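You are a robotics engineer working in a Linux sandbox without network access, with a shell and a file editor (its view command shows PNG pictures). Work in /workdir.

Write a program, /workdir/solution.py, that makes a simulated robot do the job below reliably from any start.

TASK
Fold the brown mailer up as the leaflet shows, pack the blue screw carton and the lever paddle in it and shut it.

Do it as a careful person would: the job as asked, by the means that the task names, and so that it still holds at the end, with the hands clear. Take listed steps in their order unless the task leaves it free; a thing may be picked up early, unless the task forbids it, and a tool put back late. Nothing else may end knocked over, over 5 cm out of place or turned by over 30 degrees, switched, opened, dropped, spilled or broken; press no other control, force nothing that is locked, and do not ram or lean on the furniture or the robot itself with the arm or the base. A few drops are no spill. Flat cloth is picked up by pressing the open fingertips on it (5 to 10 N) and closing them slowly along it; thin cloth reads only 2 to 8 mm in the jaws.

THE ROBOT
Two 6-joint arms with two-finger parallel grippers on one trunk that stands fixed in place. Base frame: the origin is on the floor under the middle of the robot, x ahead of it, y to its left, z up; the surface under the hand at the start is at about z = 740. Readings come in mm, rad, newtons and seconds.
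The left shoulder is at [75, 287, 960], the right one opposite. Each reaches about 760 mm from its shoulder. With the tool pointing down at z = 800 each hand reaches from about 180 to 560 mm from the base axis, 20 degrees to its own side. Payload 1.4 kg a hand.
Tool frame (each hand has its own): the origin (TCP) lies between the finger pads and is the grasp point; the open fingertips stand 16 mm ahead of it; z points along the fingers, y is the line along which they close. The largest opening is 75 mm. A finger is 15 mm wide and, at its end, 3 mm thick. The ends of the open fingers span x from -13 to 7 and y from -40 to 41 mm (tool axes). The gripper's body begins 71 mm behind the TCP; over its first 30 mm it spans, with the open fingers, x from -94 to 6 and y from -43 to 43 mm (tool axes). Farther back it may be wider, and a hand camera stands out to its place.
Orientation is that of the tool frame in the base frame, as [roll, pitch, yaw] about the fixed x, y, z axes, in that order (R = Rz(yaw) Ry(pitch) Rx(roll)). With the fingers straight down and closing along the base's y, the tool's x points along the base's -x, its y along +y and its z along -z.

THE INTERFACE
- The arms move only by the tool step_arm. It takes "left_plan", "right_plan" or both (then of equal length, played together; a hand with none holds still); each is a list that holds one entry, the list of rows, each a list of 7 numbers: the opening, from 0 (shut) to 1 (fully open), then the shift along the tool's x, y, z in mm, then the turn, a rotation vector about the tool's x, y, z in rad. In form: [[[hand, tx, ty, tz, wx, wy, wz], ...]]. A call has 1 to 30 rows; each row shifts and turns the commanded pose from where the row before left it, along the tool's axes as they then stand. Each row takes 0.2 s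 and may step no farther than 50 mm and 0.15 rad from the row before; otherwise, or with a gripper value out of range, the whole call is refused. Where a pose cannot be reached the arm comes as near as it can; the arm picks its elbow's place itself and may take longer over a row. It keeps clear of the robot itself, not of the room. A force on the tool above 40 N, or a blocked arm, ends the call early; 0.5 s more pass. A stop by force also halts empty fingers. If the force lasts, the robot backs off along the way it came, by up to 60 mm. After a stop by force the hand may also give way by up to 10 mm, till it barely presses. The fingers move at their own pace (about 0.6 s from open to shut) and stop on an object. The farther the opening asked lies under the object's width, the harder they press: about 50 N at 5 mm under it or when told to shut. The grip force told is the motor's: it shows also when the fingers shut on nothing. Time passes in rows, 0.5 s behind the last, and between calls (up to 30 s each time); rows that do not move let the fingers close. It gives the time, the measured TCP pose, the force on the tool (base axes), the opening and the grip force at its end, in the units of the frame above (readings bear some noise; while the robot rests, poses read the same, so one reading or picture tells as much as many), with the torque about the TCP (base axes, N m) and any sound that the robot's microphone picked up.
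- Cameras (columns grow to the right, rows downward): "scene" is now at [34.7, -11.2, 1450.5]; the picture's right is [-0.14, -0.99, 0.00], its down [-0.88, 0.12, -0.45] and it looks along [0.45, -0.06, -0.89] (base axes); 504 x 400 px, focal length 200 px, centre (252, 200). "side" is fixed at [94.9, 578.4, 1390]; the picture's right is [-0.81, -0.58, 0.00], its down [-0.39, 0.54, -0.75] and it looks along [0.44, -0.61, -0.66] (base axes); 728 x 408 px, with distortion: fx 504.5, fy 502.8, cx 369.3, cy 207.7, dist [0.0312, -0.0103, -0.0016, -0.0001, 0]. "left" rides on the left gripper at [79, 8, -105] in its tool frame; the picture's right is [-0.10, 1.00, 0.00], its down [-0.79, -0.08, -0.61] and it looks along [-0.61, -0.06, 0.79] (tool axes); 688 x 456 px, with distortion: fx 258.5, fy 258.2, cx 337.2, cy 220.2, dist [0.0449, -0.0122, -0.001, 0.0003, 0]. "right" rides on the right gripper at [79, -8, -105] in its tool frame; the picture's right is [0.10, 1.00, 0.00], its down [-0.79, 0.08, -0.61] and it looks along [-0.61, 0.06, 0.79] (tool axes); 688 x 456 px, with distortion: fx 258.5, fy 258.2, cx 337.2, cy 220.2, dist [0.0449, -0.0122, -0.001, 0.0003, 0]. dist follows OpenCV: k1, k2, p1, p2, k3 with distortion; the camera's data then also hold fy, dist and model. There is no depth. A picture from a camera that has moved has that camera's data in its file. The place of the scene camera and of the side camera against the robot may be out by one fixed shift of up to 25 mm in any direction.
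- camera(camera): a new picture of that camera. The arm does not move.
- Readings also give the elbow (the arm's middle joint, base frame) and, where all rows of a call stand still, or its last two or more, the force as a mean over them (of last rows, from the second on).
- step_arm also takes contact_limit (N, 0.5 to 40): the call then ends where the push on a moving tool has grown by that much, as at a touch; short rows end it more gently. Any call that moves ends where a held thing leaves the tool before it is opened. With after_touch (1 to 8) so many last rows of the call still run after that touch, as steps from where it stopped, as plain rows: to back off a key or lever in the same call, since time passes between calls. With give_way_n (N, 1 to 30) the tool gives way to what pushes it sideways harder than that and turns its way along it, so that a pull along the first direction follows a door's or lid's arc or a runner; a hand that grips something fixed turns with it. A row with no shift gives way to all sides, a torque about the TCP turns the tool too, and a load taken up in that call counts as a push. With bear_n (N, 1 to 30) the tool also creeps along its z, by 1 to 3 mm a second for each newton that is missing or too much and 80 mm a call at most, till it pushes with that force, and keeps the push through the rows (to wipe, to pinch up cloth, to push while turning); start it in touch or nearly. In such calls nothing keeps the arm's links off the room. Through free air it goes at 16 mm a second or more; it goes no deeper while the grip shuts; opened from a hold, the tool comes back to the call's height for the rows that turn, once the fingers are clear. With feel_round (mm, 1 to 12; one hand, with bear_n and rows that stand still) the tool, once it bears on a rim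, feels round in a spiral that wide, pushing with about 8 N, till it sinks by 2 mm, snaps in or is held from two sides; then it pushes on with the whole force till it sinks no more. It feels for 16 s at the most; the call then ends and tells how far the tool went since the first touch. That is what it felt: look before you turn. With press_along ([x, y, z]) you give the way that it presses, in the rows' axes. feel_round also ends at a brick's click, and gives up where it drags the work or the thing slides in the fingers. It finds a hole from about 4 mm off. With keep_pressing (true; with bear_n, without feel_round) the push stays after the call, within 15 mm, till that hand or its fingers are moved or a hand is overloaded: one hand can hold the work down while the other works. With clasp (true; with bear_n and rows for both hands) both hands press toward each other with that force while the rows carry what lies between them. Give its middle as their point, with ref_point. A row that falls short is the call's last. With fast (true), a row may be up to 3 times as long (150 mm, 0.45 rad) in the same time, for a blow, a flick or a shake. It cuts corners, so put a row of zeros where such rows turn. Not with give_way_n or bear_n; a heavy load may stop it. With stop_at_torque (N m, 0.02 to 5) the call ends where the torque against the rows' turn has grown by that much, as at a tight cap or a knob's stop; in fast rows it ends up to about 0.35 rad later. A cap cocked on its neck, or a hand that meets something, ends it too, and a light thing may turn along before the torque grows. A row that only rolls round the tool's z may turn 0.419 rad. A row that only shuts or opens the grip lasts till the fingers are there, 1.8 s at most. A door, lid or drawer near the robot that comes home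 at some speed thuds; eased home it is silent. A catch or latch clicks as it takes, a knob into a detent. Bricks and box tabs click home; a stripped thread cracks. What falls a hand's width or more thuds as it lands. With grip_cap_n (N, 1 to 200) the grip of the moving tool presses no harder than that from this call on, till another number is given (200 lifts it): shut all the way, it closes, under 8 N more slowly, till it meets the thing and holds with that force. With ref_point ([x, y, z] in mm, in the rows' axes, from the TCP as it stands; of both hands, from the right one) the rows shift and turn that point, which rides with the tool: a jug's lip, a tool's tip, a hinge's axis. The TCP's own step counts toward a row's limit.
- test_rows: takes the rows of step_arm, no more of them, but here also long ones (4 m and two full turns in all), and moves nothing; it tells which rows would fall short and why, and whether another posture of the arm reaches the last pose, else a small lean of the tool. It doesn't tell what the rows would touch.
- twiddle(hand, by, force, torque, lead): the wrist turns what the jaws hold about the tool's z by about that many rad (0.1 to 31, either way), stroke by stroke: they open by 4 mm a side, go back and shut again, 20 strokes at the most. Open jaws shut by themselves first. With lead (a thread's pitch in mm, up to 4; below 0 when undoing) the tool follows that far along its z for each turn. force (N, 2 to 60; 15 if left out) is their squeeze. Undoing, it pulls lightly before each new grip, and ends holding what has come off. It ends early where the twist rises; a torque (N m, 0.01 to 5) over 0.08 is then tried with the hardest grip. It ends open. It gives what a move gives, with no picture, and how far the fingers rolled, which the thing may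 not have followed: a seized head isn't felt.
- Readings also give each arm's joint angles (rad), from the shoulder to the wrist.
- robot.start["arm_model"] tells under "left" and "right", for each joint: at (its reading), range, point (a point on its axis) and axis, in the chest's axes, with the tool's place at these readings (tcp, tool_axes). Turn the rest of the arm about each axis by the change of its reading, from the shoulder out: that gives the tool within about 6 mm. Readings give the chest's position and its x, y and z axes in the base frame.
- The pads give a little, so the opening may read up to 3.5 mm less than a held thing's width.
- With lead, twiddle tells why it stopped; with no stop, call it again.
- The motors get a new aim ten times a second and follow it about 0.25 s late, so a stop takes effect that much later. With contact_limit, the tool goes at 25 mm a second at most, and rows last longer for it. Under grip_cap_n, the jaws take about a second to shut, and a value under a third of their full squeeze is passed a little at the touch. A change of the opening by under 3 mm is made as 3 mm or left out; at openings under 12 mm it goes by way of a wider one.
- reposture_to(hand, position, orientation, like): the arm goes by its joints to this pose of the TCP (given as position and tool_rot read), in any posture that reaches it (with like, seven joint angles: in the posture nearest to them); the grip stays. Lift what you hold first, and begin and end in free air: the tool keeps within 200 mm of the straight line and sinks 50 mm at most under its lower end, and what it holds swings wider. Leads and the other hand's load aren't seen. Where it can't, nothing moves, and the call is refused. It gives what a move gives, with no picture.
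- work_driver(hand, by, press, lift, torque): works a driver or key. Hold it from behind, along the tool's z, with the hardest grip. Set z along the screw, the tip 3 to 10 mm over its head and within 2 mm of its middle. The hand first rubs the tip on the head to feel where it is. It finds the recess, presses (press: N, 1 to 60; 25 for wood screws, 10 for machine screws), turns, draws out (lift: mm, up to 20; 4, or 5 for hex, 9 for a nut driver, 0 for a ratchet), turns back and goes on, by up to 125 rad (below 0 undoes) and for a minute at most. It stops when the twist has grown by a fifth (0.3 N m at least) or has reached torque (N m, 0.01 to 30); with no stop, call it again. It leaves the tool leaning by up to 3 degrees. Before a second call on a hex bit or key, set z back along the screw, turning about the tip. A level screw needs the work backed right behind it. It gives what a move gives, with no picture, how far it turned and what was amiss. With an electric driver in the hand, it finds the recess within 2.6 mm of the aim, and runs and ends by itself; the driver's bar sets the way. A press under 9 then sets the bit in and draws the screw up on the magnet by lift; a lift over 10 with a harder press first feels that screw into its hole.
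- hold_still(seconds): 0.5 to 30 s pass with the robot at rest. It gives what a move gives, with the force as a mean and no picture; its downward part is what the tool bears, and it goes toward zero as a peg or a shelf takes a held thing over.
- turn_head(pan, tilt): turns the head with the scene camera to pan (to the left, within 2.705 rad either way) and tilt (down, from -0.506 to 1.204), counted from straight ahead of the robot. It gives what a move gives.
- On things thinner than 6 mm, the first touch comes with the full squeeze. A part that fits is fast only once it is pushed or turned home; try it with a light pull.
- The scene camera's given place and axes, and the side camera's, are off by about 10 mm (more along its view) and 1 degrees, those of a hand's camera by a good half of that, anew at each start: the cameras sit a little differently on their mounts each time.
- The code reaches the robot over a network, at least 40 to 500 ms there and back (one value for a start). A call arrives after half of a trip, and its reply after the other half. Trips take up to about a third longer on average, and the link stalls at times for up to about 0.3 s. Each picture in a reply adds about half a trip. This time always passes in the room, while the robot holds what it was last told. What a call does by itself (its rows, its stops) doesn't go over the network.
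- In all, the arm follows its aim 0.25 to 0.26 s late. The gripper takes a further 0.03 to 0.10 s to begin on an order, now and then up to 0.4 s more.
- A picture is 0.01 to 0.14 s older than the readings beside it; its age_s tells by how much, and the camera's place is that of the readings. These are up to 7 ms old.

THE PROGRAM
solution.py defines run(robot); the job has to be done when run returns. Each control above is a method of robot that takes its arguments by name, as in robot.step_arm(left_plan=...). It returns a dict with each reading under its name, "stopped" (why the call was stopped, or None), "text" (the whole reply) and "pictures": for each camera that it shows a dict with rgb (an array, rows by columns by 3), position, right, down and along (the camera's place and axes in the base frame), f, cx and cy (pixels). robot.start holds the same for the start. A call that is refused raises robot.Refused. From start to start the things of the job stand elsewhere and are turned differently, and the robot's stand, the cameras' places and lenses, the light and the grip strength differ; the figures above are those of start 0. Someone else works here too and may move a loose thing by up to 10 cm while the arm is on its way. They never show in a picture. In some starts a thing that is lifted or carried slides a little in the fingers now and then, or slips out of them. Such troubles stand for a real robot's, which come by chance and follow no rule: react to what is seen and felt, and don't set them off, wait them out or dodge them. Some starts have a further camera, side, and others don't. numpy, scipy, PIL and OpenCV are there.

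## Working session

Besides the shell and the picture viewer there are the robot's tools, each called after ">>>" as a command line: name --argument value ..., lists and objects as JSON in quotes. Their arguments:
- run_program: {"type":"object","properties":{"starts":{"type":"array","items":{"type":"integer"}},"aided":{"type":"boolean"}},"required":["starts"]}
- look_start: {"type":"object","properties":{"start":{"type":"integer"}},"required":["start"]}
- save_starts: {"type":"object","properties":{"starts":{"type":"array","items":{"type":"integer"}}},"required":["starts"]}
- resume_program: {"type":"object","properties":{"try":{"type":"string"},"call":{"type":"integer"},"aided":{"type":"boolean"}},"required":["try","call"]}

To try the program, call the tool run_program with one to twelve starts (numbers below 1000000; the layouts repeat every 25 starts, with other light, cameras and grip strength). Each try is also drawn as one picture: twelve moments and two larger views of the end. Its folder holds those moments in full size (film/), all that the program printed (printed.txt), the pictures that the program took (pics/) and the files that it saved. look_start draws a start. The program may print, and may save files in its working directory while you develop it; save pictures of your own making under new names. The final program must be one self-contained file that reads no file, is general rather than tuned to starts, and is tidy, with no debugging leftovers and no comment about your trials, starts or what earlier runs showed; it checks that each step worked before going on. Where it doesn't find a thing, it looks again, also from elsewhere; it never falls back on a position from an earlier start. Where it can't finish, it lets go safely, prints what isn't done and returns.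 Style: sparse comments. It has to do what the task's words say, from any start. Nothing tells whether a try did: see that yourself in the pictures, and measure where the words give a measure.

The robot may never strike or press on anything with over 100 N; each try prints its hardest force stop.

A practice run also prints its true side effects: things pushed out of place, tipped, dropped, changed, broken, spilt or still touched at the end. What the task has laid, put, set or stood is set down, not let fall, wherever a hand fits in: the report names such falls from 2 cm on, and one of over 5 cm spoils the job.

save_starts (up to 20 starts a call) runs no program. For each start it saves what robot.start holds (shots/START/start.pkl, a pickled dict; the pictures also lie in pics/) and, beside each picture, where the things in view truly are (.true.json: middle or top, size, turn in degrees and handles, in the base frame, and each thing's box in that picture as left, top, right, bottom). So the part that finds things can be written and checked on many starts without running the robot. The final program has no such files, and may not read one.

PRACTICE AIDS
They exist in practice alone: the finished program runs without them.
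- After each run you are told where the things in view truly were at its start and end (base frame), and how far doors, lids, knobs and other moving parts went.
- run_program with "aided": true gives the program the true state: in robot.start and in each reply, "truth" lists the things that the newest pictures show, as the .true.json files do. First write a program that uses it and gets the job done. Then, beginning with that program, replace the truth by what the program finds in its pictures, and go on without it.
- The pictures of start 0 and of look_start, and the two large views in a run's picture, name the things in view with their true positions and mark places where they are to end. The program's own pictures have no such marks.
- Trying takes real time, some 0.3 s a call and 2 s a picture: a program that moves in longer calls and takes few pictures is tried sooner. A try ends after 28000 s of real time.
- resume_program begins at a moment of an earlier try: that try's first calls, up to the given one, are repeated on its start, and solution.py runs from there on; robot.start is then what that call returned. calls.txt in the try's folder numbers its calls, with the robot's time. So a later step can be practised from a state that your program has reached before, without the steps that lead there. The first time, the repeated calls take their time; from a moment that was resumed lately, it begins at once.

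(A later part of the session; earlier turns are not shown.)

>>> resume_program --try "119_start96" --call 231

```text
start 96: the program ran to its end; ended at 520 s after 1 calls; force stops 1, the hardest at 40 N; side effects: spares is still touched; spares right front ear is still touched; picture: runs/120_start96/film.png
truly, at the start (base frame, mm): brown mailer middle [474.0, -111.0, 741.0], turned -98.0 degrees; blue screw carton middle [452.0, 204.0, 750.0], turned -177.0 degrees; brown mailer inside top [478.0, -112.0, 743.0], turned -98.0 degrees; lever paddle middle [512.0, -486.0, 748.0], turned -46.0 degrees; brown mailer right front ear middle [371.0, -212.0, 741.0], turned to -0.0 degrees (shut 90.0, open 0.0); brown mailer left front ear middle [404.0, 15.0, 741.0], turned to -0.0 degrees (shut 90.0, open 0.0); brown mailer right wall top middle [451.0, -272.0, 741.0], turned to 0.0 degrees (shut 90.0, open 0.0); brown mailer right outer wall middle [456.0, -236.0, 741.0], turned to -0.0 degrees (shut 90.0, open 0.0); brown mailer right inner wall middle [446.0, -306.0, 741.0], turned to 0.0 degrees (shut 90.0, open 0.0); brown mailer front wall middle [387.0, -98.0, 741.0], turned to 0.0 degrees (shut 90.0, open 0.0); brown mailer left outer wall middle [493.0, 13.0, 741.0], turned to -0.0 degrees (shut 90.0, open 0.0); brown mailer left wall top middle [498.0, 49.0, 741.0], turned to 0.0 degrees (shut 90.0, open 0.0); brown mailer left inner wall middle [503.0, 84.0, 741.0], turned to 0.0 degrees (shut 90.0, open 0.0); brown mailer right back ear middle [544.0, -238.0, 741.0], turned to 0.0 degrees (shut 90.0, open 0.0); brown mailer back wall middle [563.0, -124.0, 741.0], turned to -0.0 degrees (shut 90.0, open 0.0); brown mailer left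 back ear middle [578.0, -10.0, 741.0], turned to 0.0 degrees (shut 90.0, open 0.0)
truly, at the end (base frame, mm): brown mailer middle [417.0, 1.0, 741.0], turned -92.0 degrees; blue screw carton middle [401.0, 399.0, 750.0], turned 180.0 degrees; brown mailer inside top [421.0, 0.0, 743.0], turned -92.0 degrees; lever paddle middle [512.0, -486.0, 748.0], turned -46.0 degrees; brown mailer right front ear middle [361.0, -111.0, 773.0], turned to 18.9 degrees (shut 90.0, open 0.0); brown mailer front wall middle [358.0, 3.0, 774.0], turned to 85.9 degrees (shut 90.0, open 0.0); brown mailer left front ear middle [387.0, 95.0, 774.0], turned to 83.7 degrees (shut 90.0, open 0.0); brown mailer right outer wall middle [411.0, -125.0, 742.0], turned to 0.3 degrees (shut 90.0, open 0.0); brown mailer right wall top middle [410.0, -161.0, 742.0], turned to -0.1 degrees (shut 90.0, open 0.0); brown mailer left back ear middle [469.0, 90.0, 781.0], turned to 87.1 degrees (shut 90.0, open 0.0); brown mailer left outer wall middle [422.0, 126.0, 742.0], turned to 0.2 degrees (shut 90.0, open 0.0); brown mailer right inner wall middle [408.0, -196.0, 742.0], turned to -0.1 degrees (shut 90.0, open 0.0); brown mailer back wall middle [488.0, -2.0, 771.0], turned to 62.8 degrees (shut 90.0, open 0.0); brown mailer right back ear middle [461.0, -92.0, 781.0], turned to 89.1 degrees (shut 90.0, open 0.0); brown mailer left wall top middle [424.0, 162.0, 742.0], turned to -0.0 degrees (shut 90.0, open 0.0); brown mailer left inner wall middle [425.0, 198.0, 742.0], turned to -0.0 degrees (shut 90.0, open 0.0)
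truly, parts that move: brown mailer right front ear turns from 90 (shut) to 0 (open) degrees: -0 at the start, -68.8 to 19.4 on the way, 18.9 at the end; brown mailer left front ear turns from 90 (shut) to 0 (open) degrees: -0 at the start, -62.7 to 153.7 on the way, 83.7 at the end; brown mailer right wall top turns from 90 (shut) to 0 (open) degrees: 0 at the start, -0.1 to 0 on the way, -0.1 at the end; brown mailer right outer wall turns from 90 (shut) to 0 (open) degrees: -0 at the start, -0.4 to 0.4 on the way, 0.3 at the end; brown mailer right inner wall turns from 90 (shut) to 0 (open) degrees: 0 at the start, -0.1 to 0 on the way, -0.1 at the end; brown mailer front wall turns from 90 (shut) to 0 (open) degrees: 0 at the start, 0 to 158.2 on the way, 85.9 at the end; brown mailer left outer wall turns from 90 (shut) to 0 (open) degrees: -0 at the start, -0 to 0.8 on the way, 0.2 at the end; brown mailer left wall top turns from 90 (shut) to 0 (open) degrees: 0 at the start, 0 to 0 on the way, -0 at the end
TEXT time_s: 518.0
left_position: [395.4, 38.1, 759.8]
left_tool_rot: [-2.796, 0.353, 2.831]
left_contact_force: [0.0, 2.0, 2.8]
left_wrist_torque: [0.01, -0.04, 0.02]
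left_opening: 0.0
left_grip_force: 0.1
left_joint angles: [0.541, 0.681, 0.0, 1.902, 0.14, 1.312, 0.223]
left_elbow: [220.0, 204.1, 1165.1]
right_position: [361.5, -121.6, 791.4]
right_tool_rot: [3.019, -0.156, 1.993]
right_contact_force: [6.0, 3.1, 0.1]
right_wrist_torque: [-0.13, 0.08, 0.03]
right_opening: 5.9
right_grip_force: 2.6
right_joint angles: [0.332, 0.468, 0.0, 2.108, 0.457, 1.407, 1.499]
right_elbow: [191.2, -255.0, 1196.0]
right joints allow a turn about the tool's z of: [0.349, -3.84]
chest position: [-0.3, -0.0, 960.0]
chest axes: [[1.0, 0.0001, 0.0001], [-0.0001, 1.0, 0.0], [-0.0001, 0.0, 1.0]]
head pan, tilt: [0.0, 1.1]
stops so far: 1, the hardest at 40 N
stopped in row 5 (left hand): the force on the tool passed its limit at 40 N (the readings are from after the stop); the commanded pose is now the measured one
{'left_position': [395.4, 38.1, 759.8], 'right_position': [361.5, -121.6, 791.4], 'chest position': [-0.3, -0.0, 960.0]}
after zero rows [362.3, -120.7, 790.4] [394.9, 37.1, 760.4]
time_s: 520.1
left_position: [394.9, 37.1, 760.4]
left_tool_rot: [-2.791, 0.353, 2.831]
left_contact_force: [0.4, -1.2, 0.1]
left_mean force: [0.62, -0.28, 1.17]
left_wrist_torque: [-0.12, 0.03, 0.01]
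left_opening: 0.0
left_grip_force: 0.1
left_joint angles: [0.541, 0.679, 0.0, 1.901, 0.14, 1.307, 0.225]
left_elbow: [219.0, 204.0, 1165.1]
right_position: [362.3, -120.7, 790.4]
right_tool_rot: [3.013, -0.168, 1.96]
right_contact_force: [4.4, 2.8, -3.2]
right_mean force: [5.49, 2.28, -1.68]
right_wrist_torque: [-0.03, -0.05, 0.0]
right_opening: 4.2
right_grip_force: 0.2
right_joint angles: [0.328, 0.464, 0.0, 2.124, 0.433, 1.396, 1.531]
right_elbow: [191.2, -255.0, 1196.0]
right joints allow a turn about the tool's z of: [0.349, -3.84]
chest position: [-0.2, -0.0, 960.0]
chest axes: [[1.0, 0.0, 0.0], [0.0, 1.0, 0.0], [0.0, 0.0, 1.0]]
head pan, tilt: [0.0, 1.1]
stops so far: 1, the hardest
```

```bash
cd /workdir; ls; wc -l dev/*.py; cat dev/p1_core.py
```

```text
b.py
build.py
built.py
chk.sh
dev
dev_076
dev_078
dev_085
dev_094
dev_098
dev_100
dev_106
dev_111
dev_118
dry.py
ends.py
exp.py
exp_latch.py
full.py
geo.py
l.sh
l2.sh
last.sh
mres.py
pics
res.sh
runs
shots
side.sh
solution.py
solution_106.py
solution_111.py
solution_118.py
start0
summ.py
v
    14 dev/an1.py
    15 dev/an10.py
    18 dev/an11.py
    32 dev/an12.py
    26 dev/an13.py
    13 dev/an14.py
     8 dev/an15.py
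    17 dev/an16.py
    10 dev/an17.py
     9 dev/an2.py
    13 dev/an20.py
    12 dev/an21.py
    16 dev/an3.py
    28 dev/an4.py
    21 dev/an5.py
    11 dev/an6.py
    23 dev/an7.py
     9 dev/an8.py
    27 dev/an9.py
    76 dev/base0.py
    16 dev/cam0.py
    42 dev/coll.py
    14 dev/coll0.py
    41 dev/coll1.py
    14 dev/coll2.py
     6 dev/ed.py
    27 dev/expA.py
    55 dev/fit0.py
   120 dev/harness.py
    18 dev/items.py
    17 dev/ov.py
   483 dev/p1_core.py
   327 dev/p2_see.py
   129 dev/p3_scout.py
   169 dev/p4_hands.py
   860 dev/p5_job.py
    38 dev/plan.py
    14 dev/reach.py
    17 dev/reach2.py
    19 dev/reach3.py
    28 dev/reach4.py
    16 dev/reach5.py
    15 dev/run_part.py
    11 dev/sheetv.py
    16 dev/t1.py
    13 dev/views.py
  2923 total
"""Folds the roll-end mailer, packs the screw carton and the lever paddle, and shuts the lid."""
import re
from collections import namedtuple
from contextlib import suppress

import cv2
import numpy as np
from scipy.optimize import least_squares
from scipy.spatial.transform import Rotation

TABLE = 740.0
CARD = 3.0
JOINTS = [0, 1, 3, 4, 5, 6]
STIFFNESS = np.array([80, 80, 80, 10, 10, 10.0])
TIP = np.array([1.5, 0, 16.0])
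BENT_ELBOW = 0.9  # with a straighter elbow the joints' friction reads as a large force
PLATFORM = (170, 890)  # how far ahead and how high the robot's platform stands
UP = np.array([0, 0, 1.0])


class Failed(Exception):
    pass


class Stopped(Failed):
    """A hand pressed too hard, or fell short of its aim."""

    def __init__(self, why, rows_left):
        super().__init__(why)
        self.short, self.cramped, self.rows_left = "reach" in why, "body" in why, rows_left


# ---------------------------------------------------------------- geometry

def turn(v):
    return Rotation.from_rotvec(v).as_matrix()


def turn_of(R):
    return Rotation.from_matrix(R).as_rotvec()


def about(axis, degrees):
    return turn(np.radians(degrees) * np.asarray(axis, float))


def pose(p=(0, 0, 0), R=None):
    T = np.eye(4)
    T[:3, 3] = p
    if R is not None:
        T[:3, :3] = R
    return T


def inv(T):
    return pose(-T[:3, :3].T @ T[:3, 3], T[:3, :3].T)


def apply(T, P):
    return np.asarray(P, float) @ T[:3, :3].T + T[:3, 3]


def nudge(x):
    return pose(x[:3], turn(np.asarray(x[3:6]) / 1000))


def flat(x, y, yaw):
    return pose([x, y, TABLE], about(UP, yaw))


def yaw_of(T):
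    return np.degrees(np.arctan2(T[1, 0], T[0, 0]))


def wrap(degrees):
    return (degrees + 180) % 360 - 180


def facing(heading=0, pitch=0, roll=0):
    """Fingers down, camera looking along heading; pitch swings them that way, roll to its left."""
    return about(UP, heading) @ about([1, 0, 0], roll) @ about([0, -1, 0], pitch) @ np.diag([-1.0, 1, -1])


def raised(T, dz):
    return pose(T[:3, 3] + dz * UP, T[:3, :3])


def between(A, B, t):
    R = A[:3, :3] @ turn(turn_of(A[:3, :3].T @ B[:3, :3]) * t)
    return pose(A[:3, 3] + (B[:3, 3] - A[:3, 3]) * t, R)


def gap(A, B):
    return np.linalg.norm(A[:3, 3] - B[:3, 3]), np.linalg.norm(turn_of(A[:3, :3].T @ B[:3, :3]))


def moved(A, B):
    distance, angle = gap(A, B)
    return distance + 120 * angle


def unit(v):
    v = np.asarray(v, float)
    return v / (np.linalg.norm(v, axis=-1, keepdims=True) + 1e-9)


# ---------------------------------------------------------------- arms

class Arm:
    """One arm: its kinematics, its calibration and its joint friction."""

    SPREAD = np.array([10, 10, 8, 15, 15, 15, 20, 30, 30, 45, 35, 25, 5, 5, 8, 12, 12, 12, 2, 1.5, 1.5])
    PRIOR = np.r_[np.zeros(18), 4, 1.5, 1.5]

    def __init__(self, name, start):
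        self.name, self.side = name, 1 if name == "left" else -1
        model = start["arm_model"][name]
        chest = pose(start["chest position"], np.array(start["chest axes"]).T)
        self.zero = np.array(model["at"])[JOINTS]
        self.range = np.array(model["range"])[JOINTS]
        self.points = apply(chest, np.array(model["point"])[JOINTS])
        self.axes = unit(np.array(model["axis"])[JOINTS] @ chest[:3, :3].T)
        self.home = chest @ pose(model["tcp"], Rotation.from_matrix(np.array(model["tool_axes"]).T).as_matrix())
        self.mount = inv(self.home) @ Picture(start["pictures"][name]).place
        self.cal = self.PRIOR.copy()
        self.q, self.aim = self.zero.copy(), self.zero.copy()
        self.sent = self.home.copy()
        self.drag = {1: np.array([6, 21, 12, 19, 19, 15.0]) / 1000, -1: np.array([-6, -26, -19, -19, -19, -15.0]) / 1000}
        self.grip, self.press, self.grasp = 1.0, 0, None
        self.opening = 75.0
        self.goal = self.tip()

    def chain(self, q):
        T, axes, points = np.eye(4), [], []
        for R, p, a in zip(turn(self.axes * (q - self.zero)[:, None]), self.points, self.axes):
            axes.append(T[:3, :3] @ a)
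            points.append(T[:3, :3] @ p + T[:3, 3])
            T = T @ pose(p - R @ p, R)
        return T @ self.home, np.array(axes), np.array(points)

    def jacobian(self, q, point=(0, 0, 0)):
        T, axes, points = self.chain(q)
        T = T @ pose(point)
        return T, np.vstack([np.cross(axes, T[:3, 3] - points).T, axes.T])

    def footing(self, cal):
        centre = pose([400, 0, 800])
        return centre @ nudge(cal[:6]) @ inv(centre)

    def lag(self):
        return self.aim - self.q

    def links(self, q=None, lag=None, cal=None):
        """Joint angles of the links: the readings, less the gears' play, plus the offsets."""
        q, lag = self.q if q is None else q, self.lag() if lag is None else lag
        cal = self.cal if cal is None else cal
        return q + (cal[6:12] - np.r_[cal[18:21], 0, 0, 0] * np.tanh(lag / 0.005)) / 1000

    def tool(self, q=None, lag=None, cal=None):
        cal = self.cal if cal is None else cal
        return self.footing(cal) @ self.chain(self.links(q, lag, cal))[0]

    def tip(self):
        return self.tool() @ pose(TIP)

    def camera(self, q=None, lag=None, cal=None):
        cal = self.cal if cal is None else cal
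        return self.tool(q, lag, cal) @ self.mount @ nudge(cal[12:18])

    def solve(self, T, q):
        """Link angles that put the fingertips at T, and how far they miss."""
        T = inv(self.footing(self.cal)) @ T
        limits = self.range + self.cal[6:12, None] / 1000 + [0.05, -0.05]
        limits[2, 0] = BENT_ELBOW
        weight = np.array([1, 1, 1, 200, 200, 200.0])
        for _ in range(50):
            F, J = self.jacobian(q, TIP)
            error = np.r_[T[:3, 3] - F[:3, 3], turn_of(T[:3, :3] @ F[:3, :3].T)] * weight
            if np.linalg.norm(error) < 0.05:
                break
            J = J * weight[:, None]
            for _ in range(2):
                step = np.linalg.solve(J.T @ J + 25 * np.eye(6), J.T @ error)
                blocked = (q <= limits[:, 0]) & (step < 0) | (q >= limits[:, 1]) & (step > 0)
                if not blocked.any():
                    break
                J[:, blocked] = 0
            if np.abs(step).max() < 1e-5:
                break
            q = np.clip(q + step * min(1, 0.4 / np.abs(step).max()), limits[:, 0], limits[:, 1])
        return q, np.linalg.norm(error)

    def reaches(self, T, berth=0):
        """Whether the fingertips get to T with camera and wrist clear of the robot's own platform."""
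        q, miss = self.solve(T, self.links())
        F, axes, points = self.chain(q)
        wrist = apply(F, [-44, 0, -166])
        parts = np.array([(F @ self.mount)[:3, 3], wrist, points[3], wrist + 68 * unit(axes[4] * (axes[4] @ (points[4] - wrist)))])
        return miss < 1 and np.all(np.linalg.norm(np.maximum(parts[:, ::2] - PLATFORM, 0), axis=1) - berth > (22, 36, 36, 36))

    def bearing(self, spot):
        d = np.asarray(spot)[:2] - self.points[0, :2]
        return np.degrees(np.arctan2(d[1], d[0]))

    def leaning(self, spot, heading, lean=0, sway=0, room=0):
        """A pose with the fingers leant away from the shoulder, and further if the reach needs it."""
        out = about(UP, self.bearing(spot))
        for extra in range(0, 70, 3):
            T = pose(spot, out @ about([1, 0, 0], sway) @ about([0, -1, 0], lean + extra) @ out.T @ facing(heading))
            if self.reaches(T) and self.reaches(raised(T, room)):
                return T
        raise Failed(f"the {self.name} hand cannot reach {np.round(spot)}")

    def eased(self, T):
        """T, tipped away from the shoulder as far as the reach needs."""
        axis = about(UP, self.bearing(T[:3, 3])) @ [0, -1, 0]
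        for extra in range(0, 70, 3):
            P = pose(T[:3, 3], about(axis, extra) @ T[:3, :3])
            if self.reaches(raised(P, 10)):
                return P
        raise Failed(f"the {self.name} hand cannot reach {np.round(T[:3, 3])}")

    def near(self, T):
        """The reachable pose that is nearest to T."""
        return self.footing(self.cal) @ self.chain(self.solve(T, self.links())[0])[0] @ pose(TIP)

    def above(self, T, height):
        return self.eased(raised(T, TABLE + height - T[2, 3]))

    def load(self, q):
        T, J = self.jacobian(q, [-44, 0, -130])
        return np.array([1, 0.35 + 0.65 * abs(J[2, 1]) / 380, 1, 1, 1, 1])

    def strength(self, T, most=30):
        """How hard the soft joints can press down at T before the arm counts as blocked."""
        q = self.solve(T, self.links())[0]
        J = self.jacobian(q, TIP)[1]
        give = J[:3] @ (J[2] / 1000 / STIFFNESS)
        return min(most, 100 / np.linalg.norm(give))

    def aims(self, path, pushes):
        """Motor aims along a path of fingertip poses, leading each joint by its friction."""
        q = self.links()
        extreme, way, out = q.copy(), np.zeros(6), []
        slack = np.array([1.2, 1.5, 1.5, 3, 4, 6]) / 1000
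        play = np.r_[self.cal[18:21], 0, 0, 0] / 1000
        for T, push in zip(path, pushes):
            q, miss = self.solve(T, q)
            if miss > 12:
                raise Failed(f"the {self.name} hand cannot reach {np.round(T[:3, 3])}")
            moved = q - extreme
            way = np.where(np.abs(moved) > slack, np.sign(moved), way)
            extreme = np.where(moved * way > 0, q, extreme)
            ahead, behind = self.drag[1] * self.load(q) + play, self.drag[-1] * self.load(q) - play
            lead = np.where(way > 0, ahead, np.where(way < 0, behind, np.clip(self.lag(), 0.6 * behind, 0.6 * ahead)))
            lead += self.jacobian(q, TIP)[1][:len(push)].T @ push / 1000 / STIFFNESS
            out.append(np.clip(q - self.cal[6:12] / 1000 + lead, self.range[:, 0] + 0.004, self.range[:, 1] - 0.004))
        self.way = way
        return out

    def learn(self, before):
        """Updates the friction from a move through free air."""
        lag = self.lag() / self.load(self.q)
        for j in range(6):
            way = int(self.way[j])
            if way and (self.q[j] - before[j]) * way > 0.004 and 0.3 < lag[j] / self.drag[way][j] < 2.2:
                self.drag[way][j] += 0.3 * (lag[j] - self.drag[way][j])


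class Rig:
    """Both arms and the cameras."""

    def __init__(self, robot):
        self.robot = robot
        self.left, self.right = Arm("left", robot.start), Arm("right", robot.start)
        self.arms = (self.left, self.right)
        self.clicks = 0

    def arm_at(self, side):
        return self.left if side > 0 else self.right

    def take(self, reply):
        for arm in self.arms:
            arm.q = np.array(reply[arm.name + "_joint angles"])[JOINTS]
            arm.opening = reply[arm.name + "_opening"]
        self.clicks += str(reply.get("heard")).count("click")
        return reply

    def send(self, aims, grips=None, carrying=False, **options):
        """Plays motor aims, one per row, for one or both arms."""
        grips = grips or {}
        rows, last, origin = {arm: [] for arm in aims}, {arm: arm.sent for arm in aims}, []
        for i in range(max(map(len, aims.values()))):
            new = {arm: arm.chain(q[min(i, len(q) - 1)])[0] for arm, q in aims.items()}
            parts = 1 + max(int(max(d / 49, a / 0.147)) for d, a in (gap(last[arm], new[arm]) for arm in aims))
            for arm in aims:
                if arm in grips:
                    arm.grip = grips[arm][min(i, len(grips[arm]) - 1)]
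                steps = [between(last[arm], new[arm], k / parts) for k in range(parts + 1)]
                for A, B in zip(steps, steps[1:]):
                    D = inv(A) @ B
                    rows[arm].append([float(v) for v in np.r_[arm.grip, D[:3, 3], turn_of(D[:3, :3])]])
            last, origin = new, origin + [i] * parts
        for k in range(0, len(origin), 30):
            reply = self.take(self.robot.step_arm(**{arm.name + "_plan": [r[k:k + 30]] for arm, r in rows.items()}, **options))
            trouble = reply["stopped"] or next((f"{key}: {reply[key]}" for key in reply if "out of reach" in key), None)
            if not trouble:
                continue
            holders = [arm for arm in self.arms if arm.press and arm not in aims and reply["stopped"]]
            self.resync(self.arms if reply["stopped"] else [self.anchor(arm, reply) for arm in aims])
            for arm in holders:
                self.bear(arm, arm.press)
            row = re.search(r"rows? (\d+)", trouble)
            i = origin[min(k + int(row[1]) - 1 if row else k + 29, len(origin) - 1)]
            if "left the tool" in trouble and carrying:
                raise Failed("the hand has lost its load")
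            if not ("left the tool" in trouble or any(arm.name in trouble for arm in holders)):
                raise Stopped(trouble, origin[-1] + 1 - i)
            aims, grips = ({arm: v[min(i, len(v) - 1):] for arm, v in d.items()} for d in (aims, grips))
            return self.send(aims, grips, carrying, **options)
        for arm, q in aims.items():
            arm.sent, arm.aim = last[arm], q[-1]

    def bear(self, arm, force):
        """Presses down where the fingertips stand, and keeps that up."""
        arm.press = 0
        for share in (0.6, 1, 1):
            self.follow({arm: [arm.tip()]}, push={arm: -share * force * UP})
        arm.press = force

    def anchor(self, arm, reply):
        """Sets the arm's command to where the arm stands."""
        with suppress(self.robot.Refused):
            self.take(self.robot.reposture_to(hand=arm.name, position=reply[arm.name + "_position"],
                                              orientation=reply[arm.name + "_tool_rot"], like=reply[arm.name + "_joint angles"]))
        return arm

    def resync(self, arms):
        for arm in arms:
            arm.aim, arm.sent = arm.q.copy(), arm.chain(arm.q)[0]
            arm.goal = arm.tip()

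    def follow(self, paths, push=None, grips=None, free=False, rest=1, chances=2, **options):
        """Takes the fingertips along paths (a pose per row), pushing with the given forces, or with less after an overload."""
        aims, before, forces = {}, {}, {}
        for arm, path in paths.items():
            force = (push or {}).get(arm, np.zeros(3))
            forces[arm] = np.broadcast_to(force, (len(path), np.shape(force)[-1]))
            aims[arm] = arm.aims(path, forces[arm])
            aims[arm] += aims[arm][-1:] * rest
            before[arm] = arm.q
        try:
            self.send(aims, grips, **options)
        except Stopped as stop:
            if stop.short and not push:
                misses = {arm: [moved(arm.goal, T) for T in path] for arm, path in paths.items()}
                onward = {arm: path[min(np.argmin(misses[arm]) + 3, len(path) - 1):] for arm, path in paths.items()}
                if max(miss[-1] for miss in misses.values()) < 20:
                    return
                if chances:
                    grips = grips and {arm: v[-1:] for arm, v in grips.items()}
                    detour = {arm: [arm.near(pose([25, 0, 10]) @ arm.goal)] * (stop.cramped and arm.name in str(stop)) for arm in paths}
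                    paths = {arm: self.line(arm.goal, detour[arm] + path, 40) for arm, path in onward.items()}
                    return self.follow(paths, None, grips, False, rest, chances - 1, **options)
            if not (chances and push and len(paths) == 1):
                raise
            i = min(len(aims[arm]) - stop.rows_left, len(path) - 1)
            ramp = self.line(arm.goal, [path[i]] * 3, 6)
            shares = np.clip(np.arange(len(ramp) + len(path) - i) - len(ramp) + 3, 0, 4)[:, None] / 5
            rows = np.r_[[i] * len(ramp), i:len(path)]
            grips = grips and {arm: [grips[arm][min(k, len(grips[arm]) - 1)] for k in rows]}
            return self.follow({arm: ramp + path[i:]}, {arm: shares * forces[arm][rows]}, grips, False, rest, chances - 1, **options)
        for arm, path in paths.items():
            arm.goal = path[-1]
            if free:
                arm.learn(before[arm])

    def line(self, start, poses, step):
        path = []
        for B in poses:
            distance, angle = gap(start, B)
            count = max(1, int(np.ceil(max(distance / step, angle / min(0.13, step / 100)))))
            path += [between(start, B, (i + 1) / count) for i in range(count)]
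            start = B
        return path

    def move(self, goals, step=40, free=True, exact=0, **options):
        """Straight lines through one or more poses for each arm; exact is a tolerance in mm."""
        paths = {arm: self.line(arm.goal, T if isinstance(T, list) else [T], step) for arm, T in goals.items()}
        self.follow(paths, free=free, **options)
        for _ in range(3 if exact else 0):
            off = {arm: [arm.goal] for arm in goals if gap(arm.tip(), arm.goal)[0] > exact}
            if not off:
                break
            self.trim(off)

    def travel(self, goals, **options):
        """Goes by the joints, rising on the way where the fingertips would dip."""
        paths = {}
        for arm, poses in goals.items():
            paths[arm], start = [], arm.goal
            a = arm.solve(start, arm.links())[0]
            for end in poses if isinstance(poses, list) else [poses]:
                b = arm.solve(end, a)[0]
                distance, angle = gap(start, end)
                count = 1 + int(max(distance / 40, angle / 0.125))
                for t in np.arange(1, count) / count:
                    T = arm.footing(arm.cal) @ arm.chain(a + (b - a) * t)[0] @ pose(TIP)
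                    lifted = raised(T, max(0, min(start[2, 3], end[2, 3]) - T[2, 3]))
                    paths[arm].append(lifted if arm.solve(lifted, a + (b - a) * t)[1] < 5 else T)
                paths[arm].append(end)
                a, start = b, end
        self.follow(paths, free=True, **options)

    def trim(self, arms):
        aims = {}
        for arm in arms:
            miss = arm.solve(arm.goal, arm.links())[0] - arm.links()
            fresh = arm.aims([arm.goal], np.zeros((1, 3)))[0]
            onward = (miss * arm.lag() > 0) & (np.abs(arm.lag()) > 0.5 * np.abs(fresh - arm.q - miss))
            aims[arm] = [np.where(onward, arm.aim + miss, fresh)] * 2
        self.send(aims)

    def jaws(self, grips, **options):
        self.send({arm: [arm.aim] * 2 for arm in grips}, {arm: [g] for arm, g in grips.items()}, **options)

    def look(self, arm=None):
        name = arm.name if arm else "scene"
        picture = Picture(self.robot.camera(camera=name)["pictures"][name])
        if arm:
            T, J = arm.jacobian(arm.q)
            now = picture.place @ inv(arm.mount)
            arm.q = arm.q + np.linalg.solve(J, np.r_[now[:3, 3] - T[:3, 3], turn_of(now[:3, :3] @ T[:3, :3].T)])
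            picture.arm, picture.q, picture.lag, picture.place = arm, arm.q.copy(), arm.lag(), arm.camera()
        return picture


# ---------------------------------------------------------------- pictures

class Picture:
    arm = cache = small = None

    def __init__(self, data):
        self.rgb = np.asarray(data["rgb"])
        self.focal = np.array([data["f"], data.get("fy", data["f"])])
        self.centre = np.array([data["cx"], data["cy"]])
        self.dist = np.array(data.get("dist", [0] * 5), float)
        axes = Rotation.from_matrix(np.array([data["right"], data["down"], data["along"]]).T).as_matrix()
        self.place = pose(data["position"], axes)

    def project(self, P, place=None):
        T = self.place if place is None else place
        c = (np.asarray(P, float) - T[:3, 3]) @ T[:3, :3]
        x, y = (c[..., i] / np.maximum(c[..., 2], 1e-2) for i in (0, 1))
        k1, k2, p1, p2, _ = self.dist
        r = np.minimum(x * x + y * y, 3.2)
        k = 1 + k1 * r + k2 * r * r
        xy = np.stack([x * k + 2 * p1 * x * y + p2 * (r + 2 * x * x), y * k + p1 * (r + 2 * y * y) + 2 * p2 * x * y], -1)
        return self.centre + self.focal * xy

    def sample(self, image, uv, outside=np.nan):
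        uv = np.clip(uv, -1e4, 1e4).astype(np.float32)
        return cv2.remap(image, uv[..., 0], uv[..., 1], cv2.INTER_LINEAR, borderValue=(outside,) * 3)

    def channels(self):
        """Brightness, red over blue, and that ratio relative to the card's, as told from the table's."""
        if self.cache is None:
            rgb = cv2.GaussianBlur(self.rgb.astype(np.float32), (0, 0), 0.7)
            light, red = rgb.mean(2) + 8, rgb[..., 0] - rgb[..., 2]
            warmth = np.where(light > 70, red / light, np.nan)
            table = self.sample(warmth, self.project(np.mgrid[340:660:8, -560:560:8, TABLE:TABLE + 1].T[0]))
            table = table[table < 0.05]
            self.cache = light, red, red / light - 0.64 - (np.percentile(table, 35) if table.size > 50 else -0.2)
        return self.cache

    def kinds(self):
        """A small map of the picture, 1 on card and -1 on the table, and its scale."""
        if self.small is None:
            light, _, tone = self.channels()
            kinds = ((tone > -0.22) & (light > 30)) - 1.0 * ((tone < -0.55) & (light > 60))
            zoom = 0.5 if self.arm else 1
            self.small = cv2.resize(kinds, None, fx=zoom, fy=zoom, interpolation=cv2.INTER_AREA), zoom
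        return self.small
```

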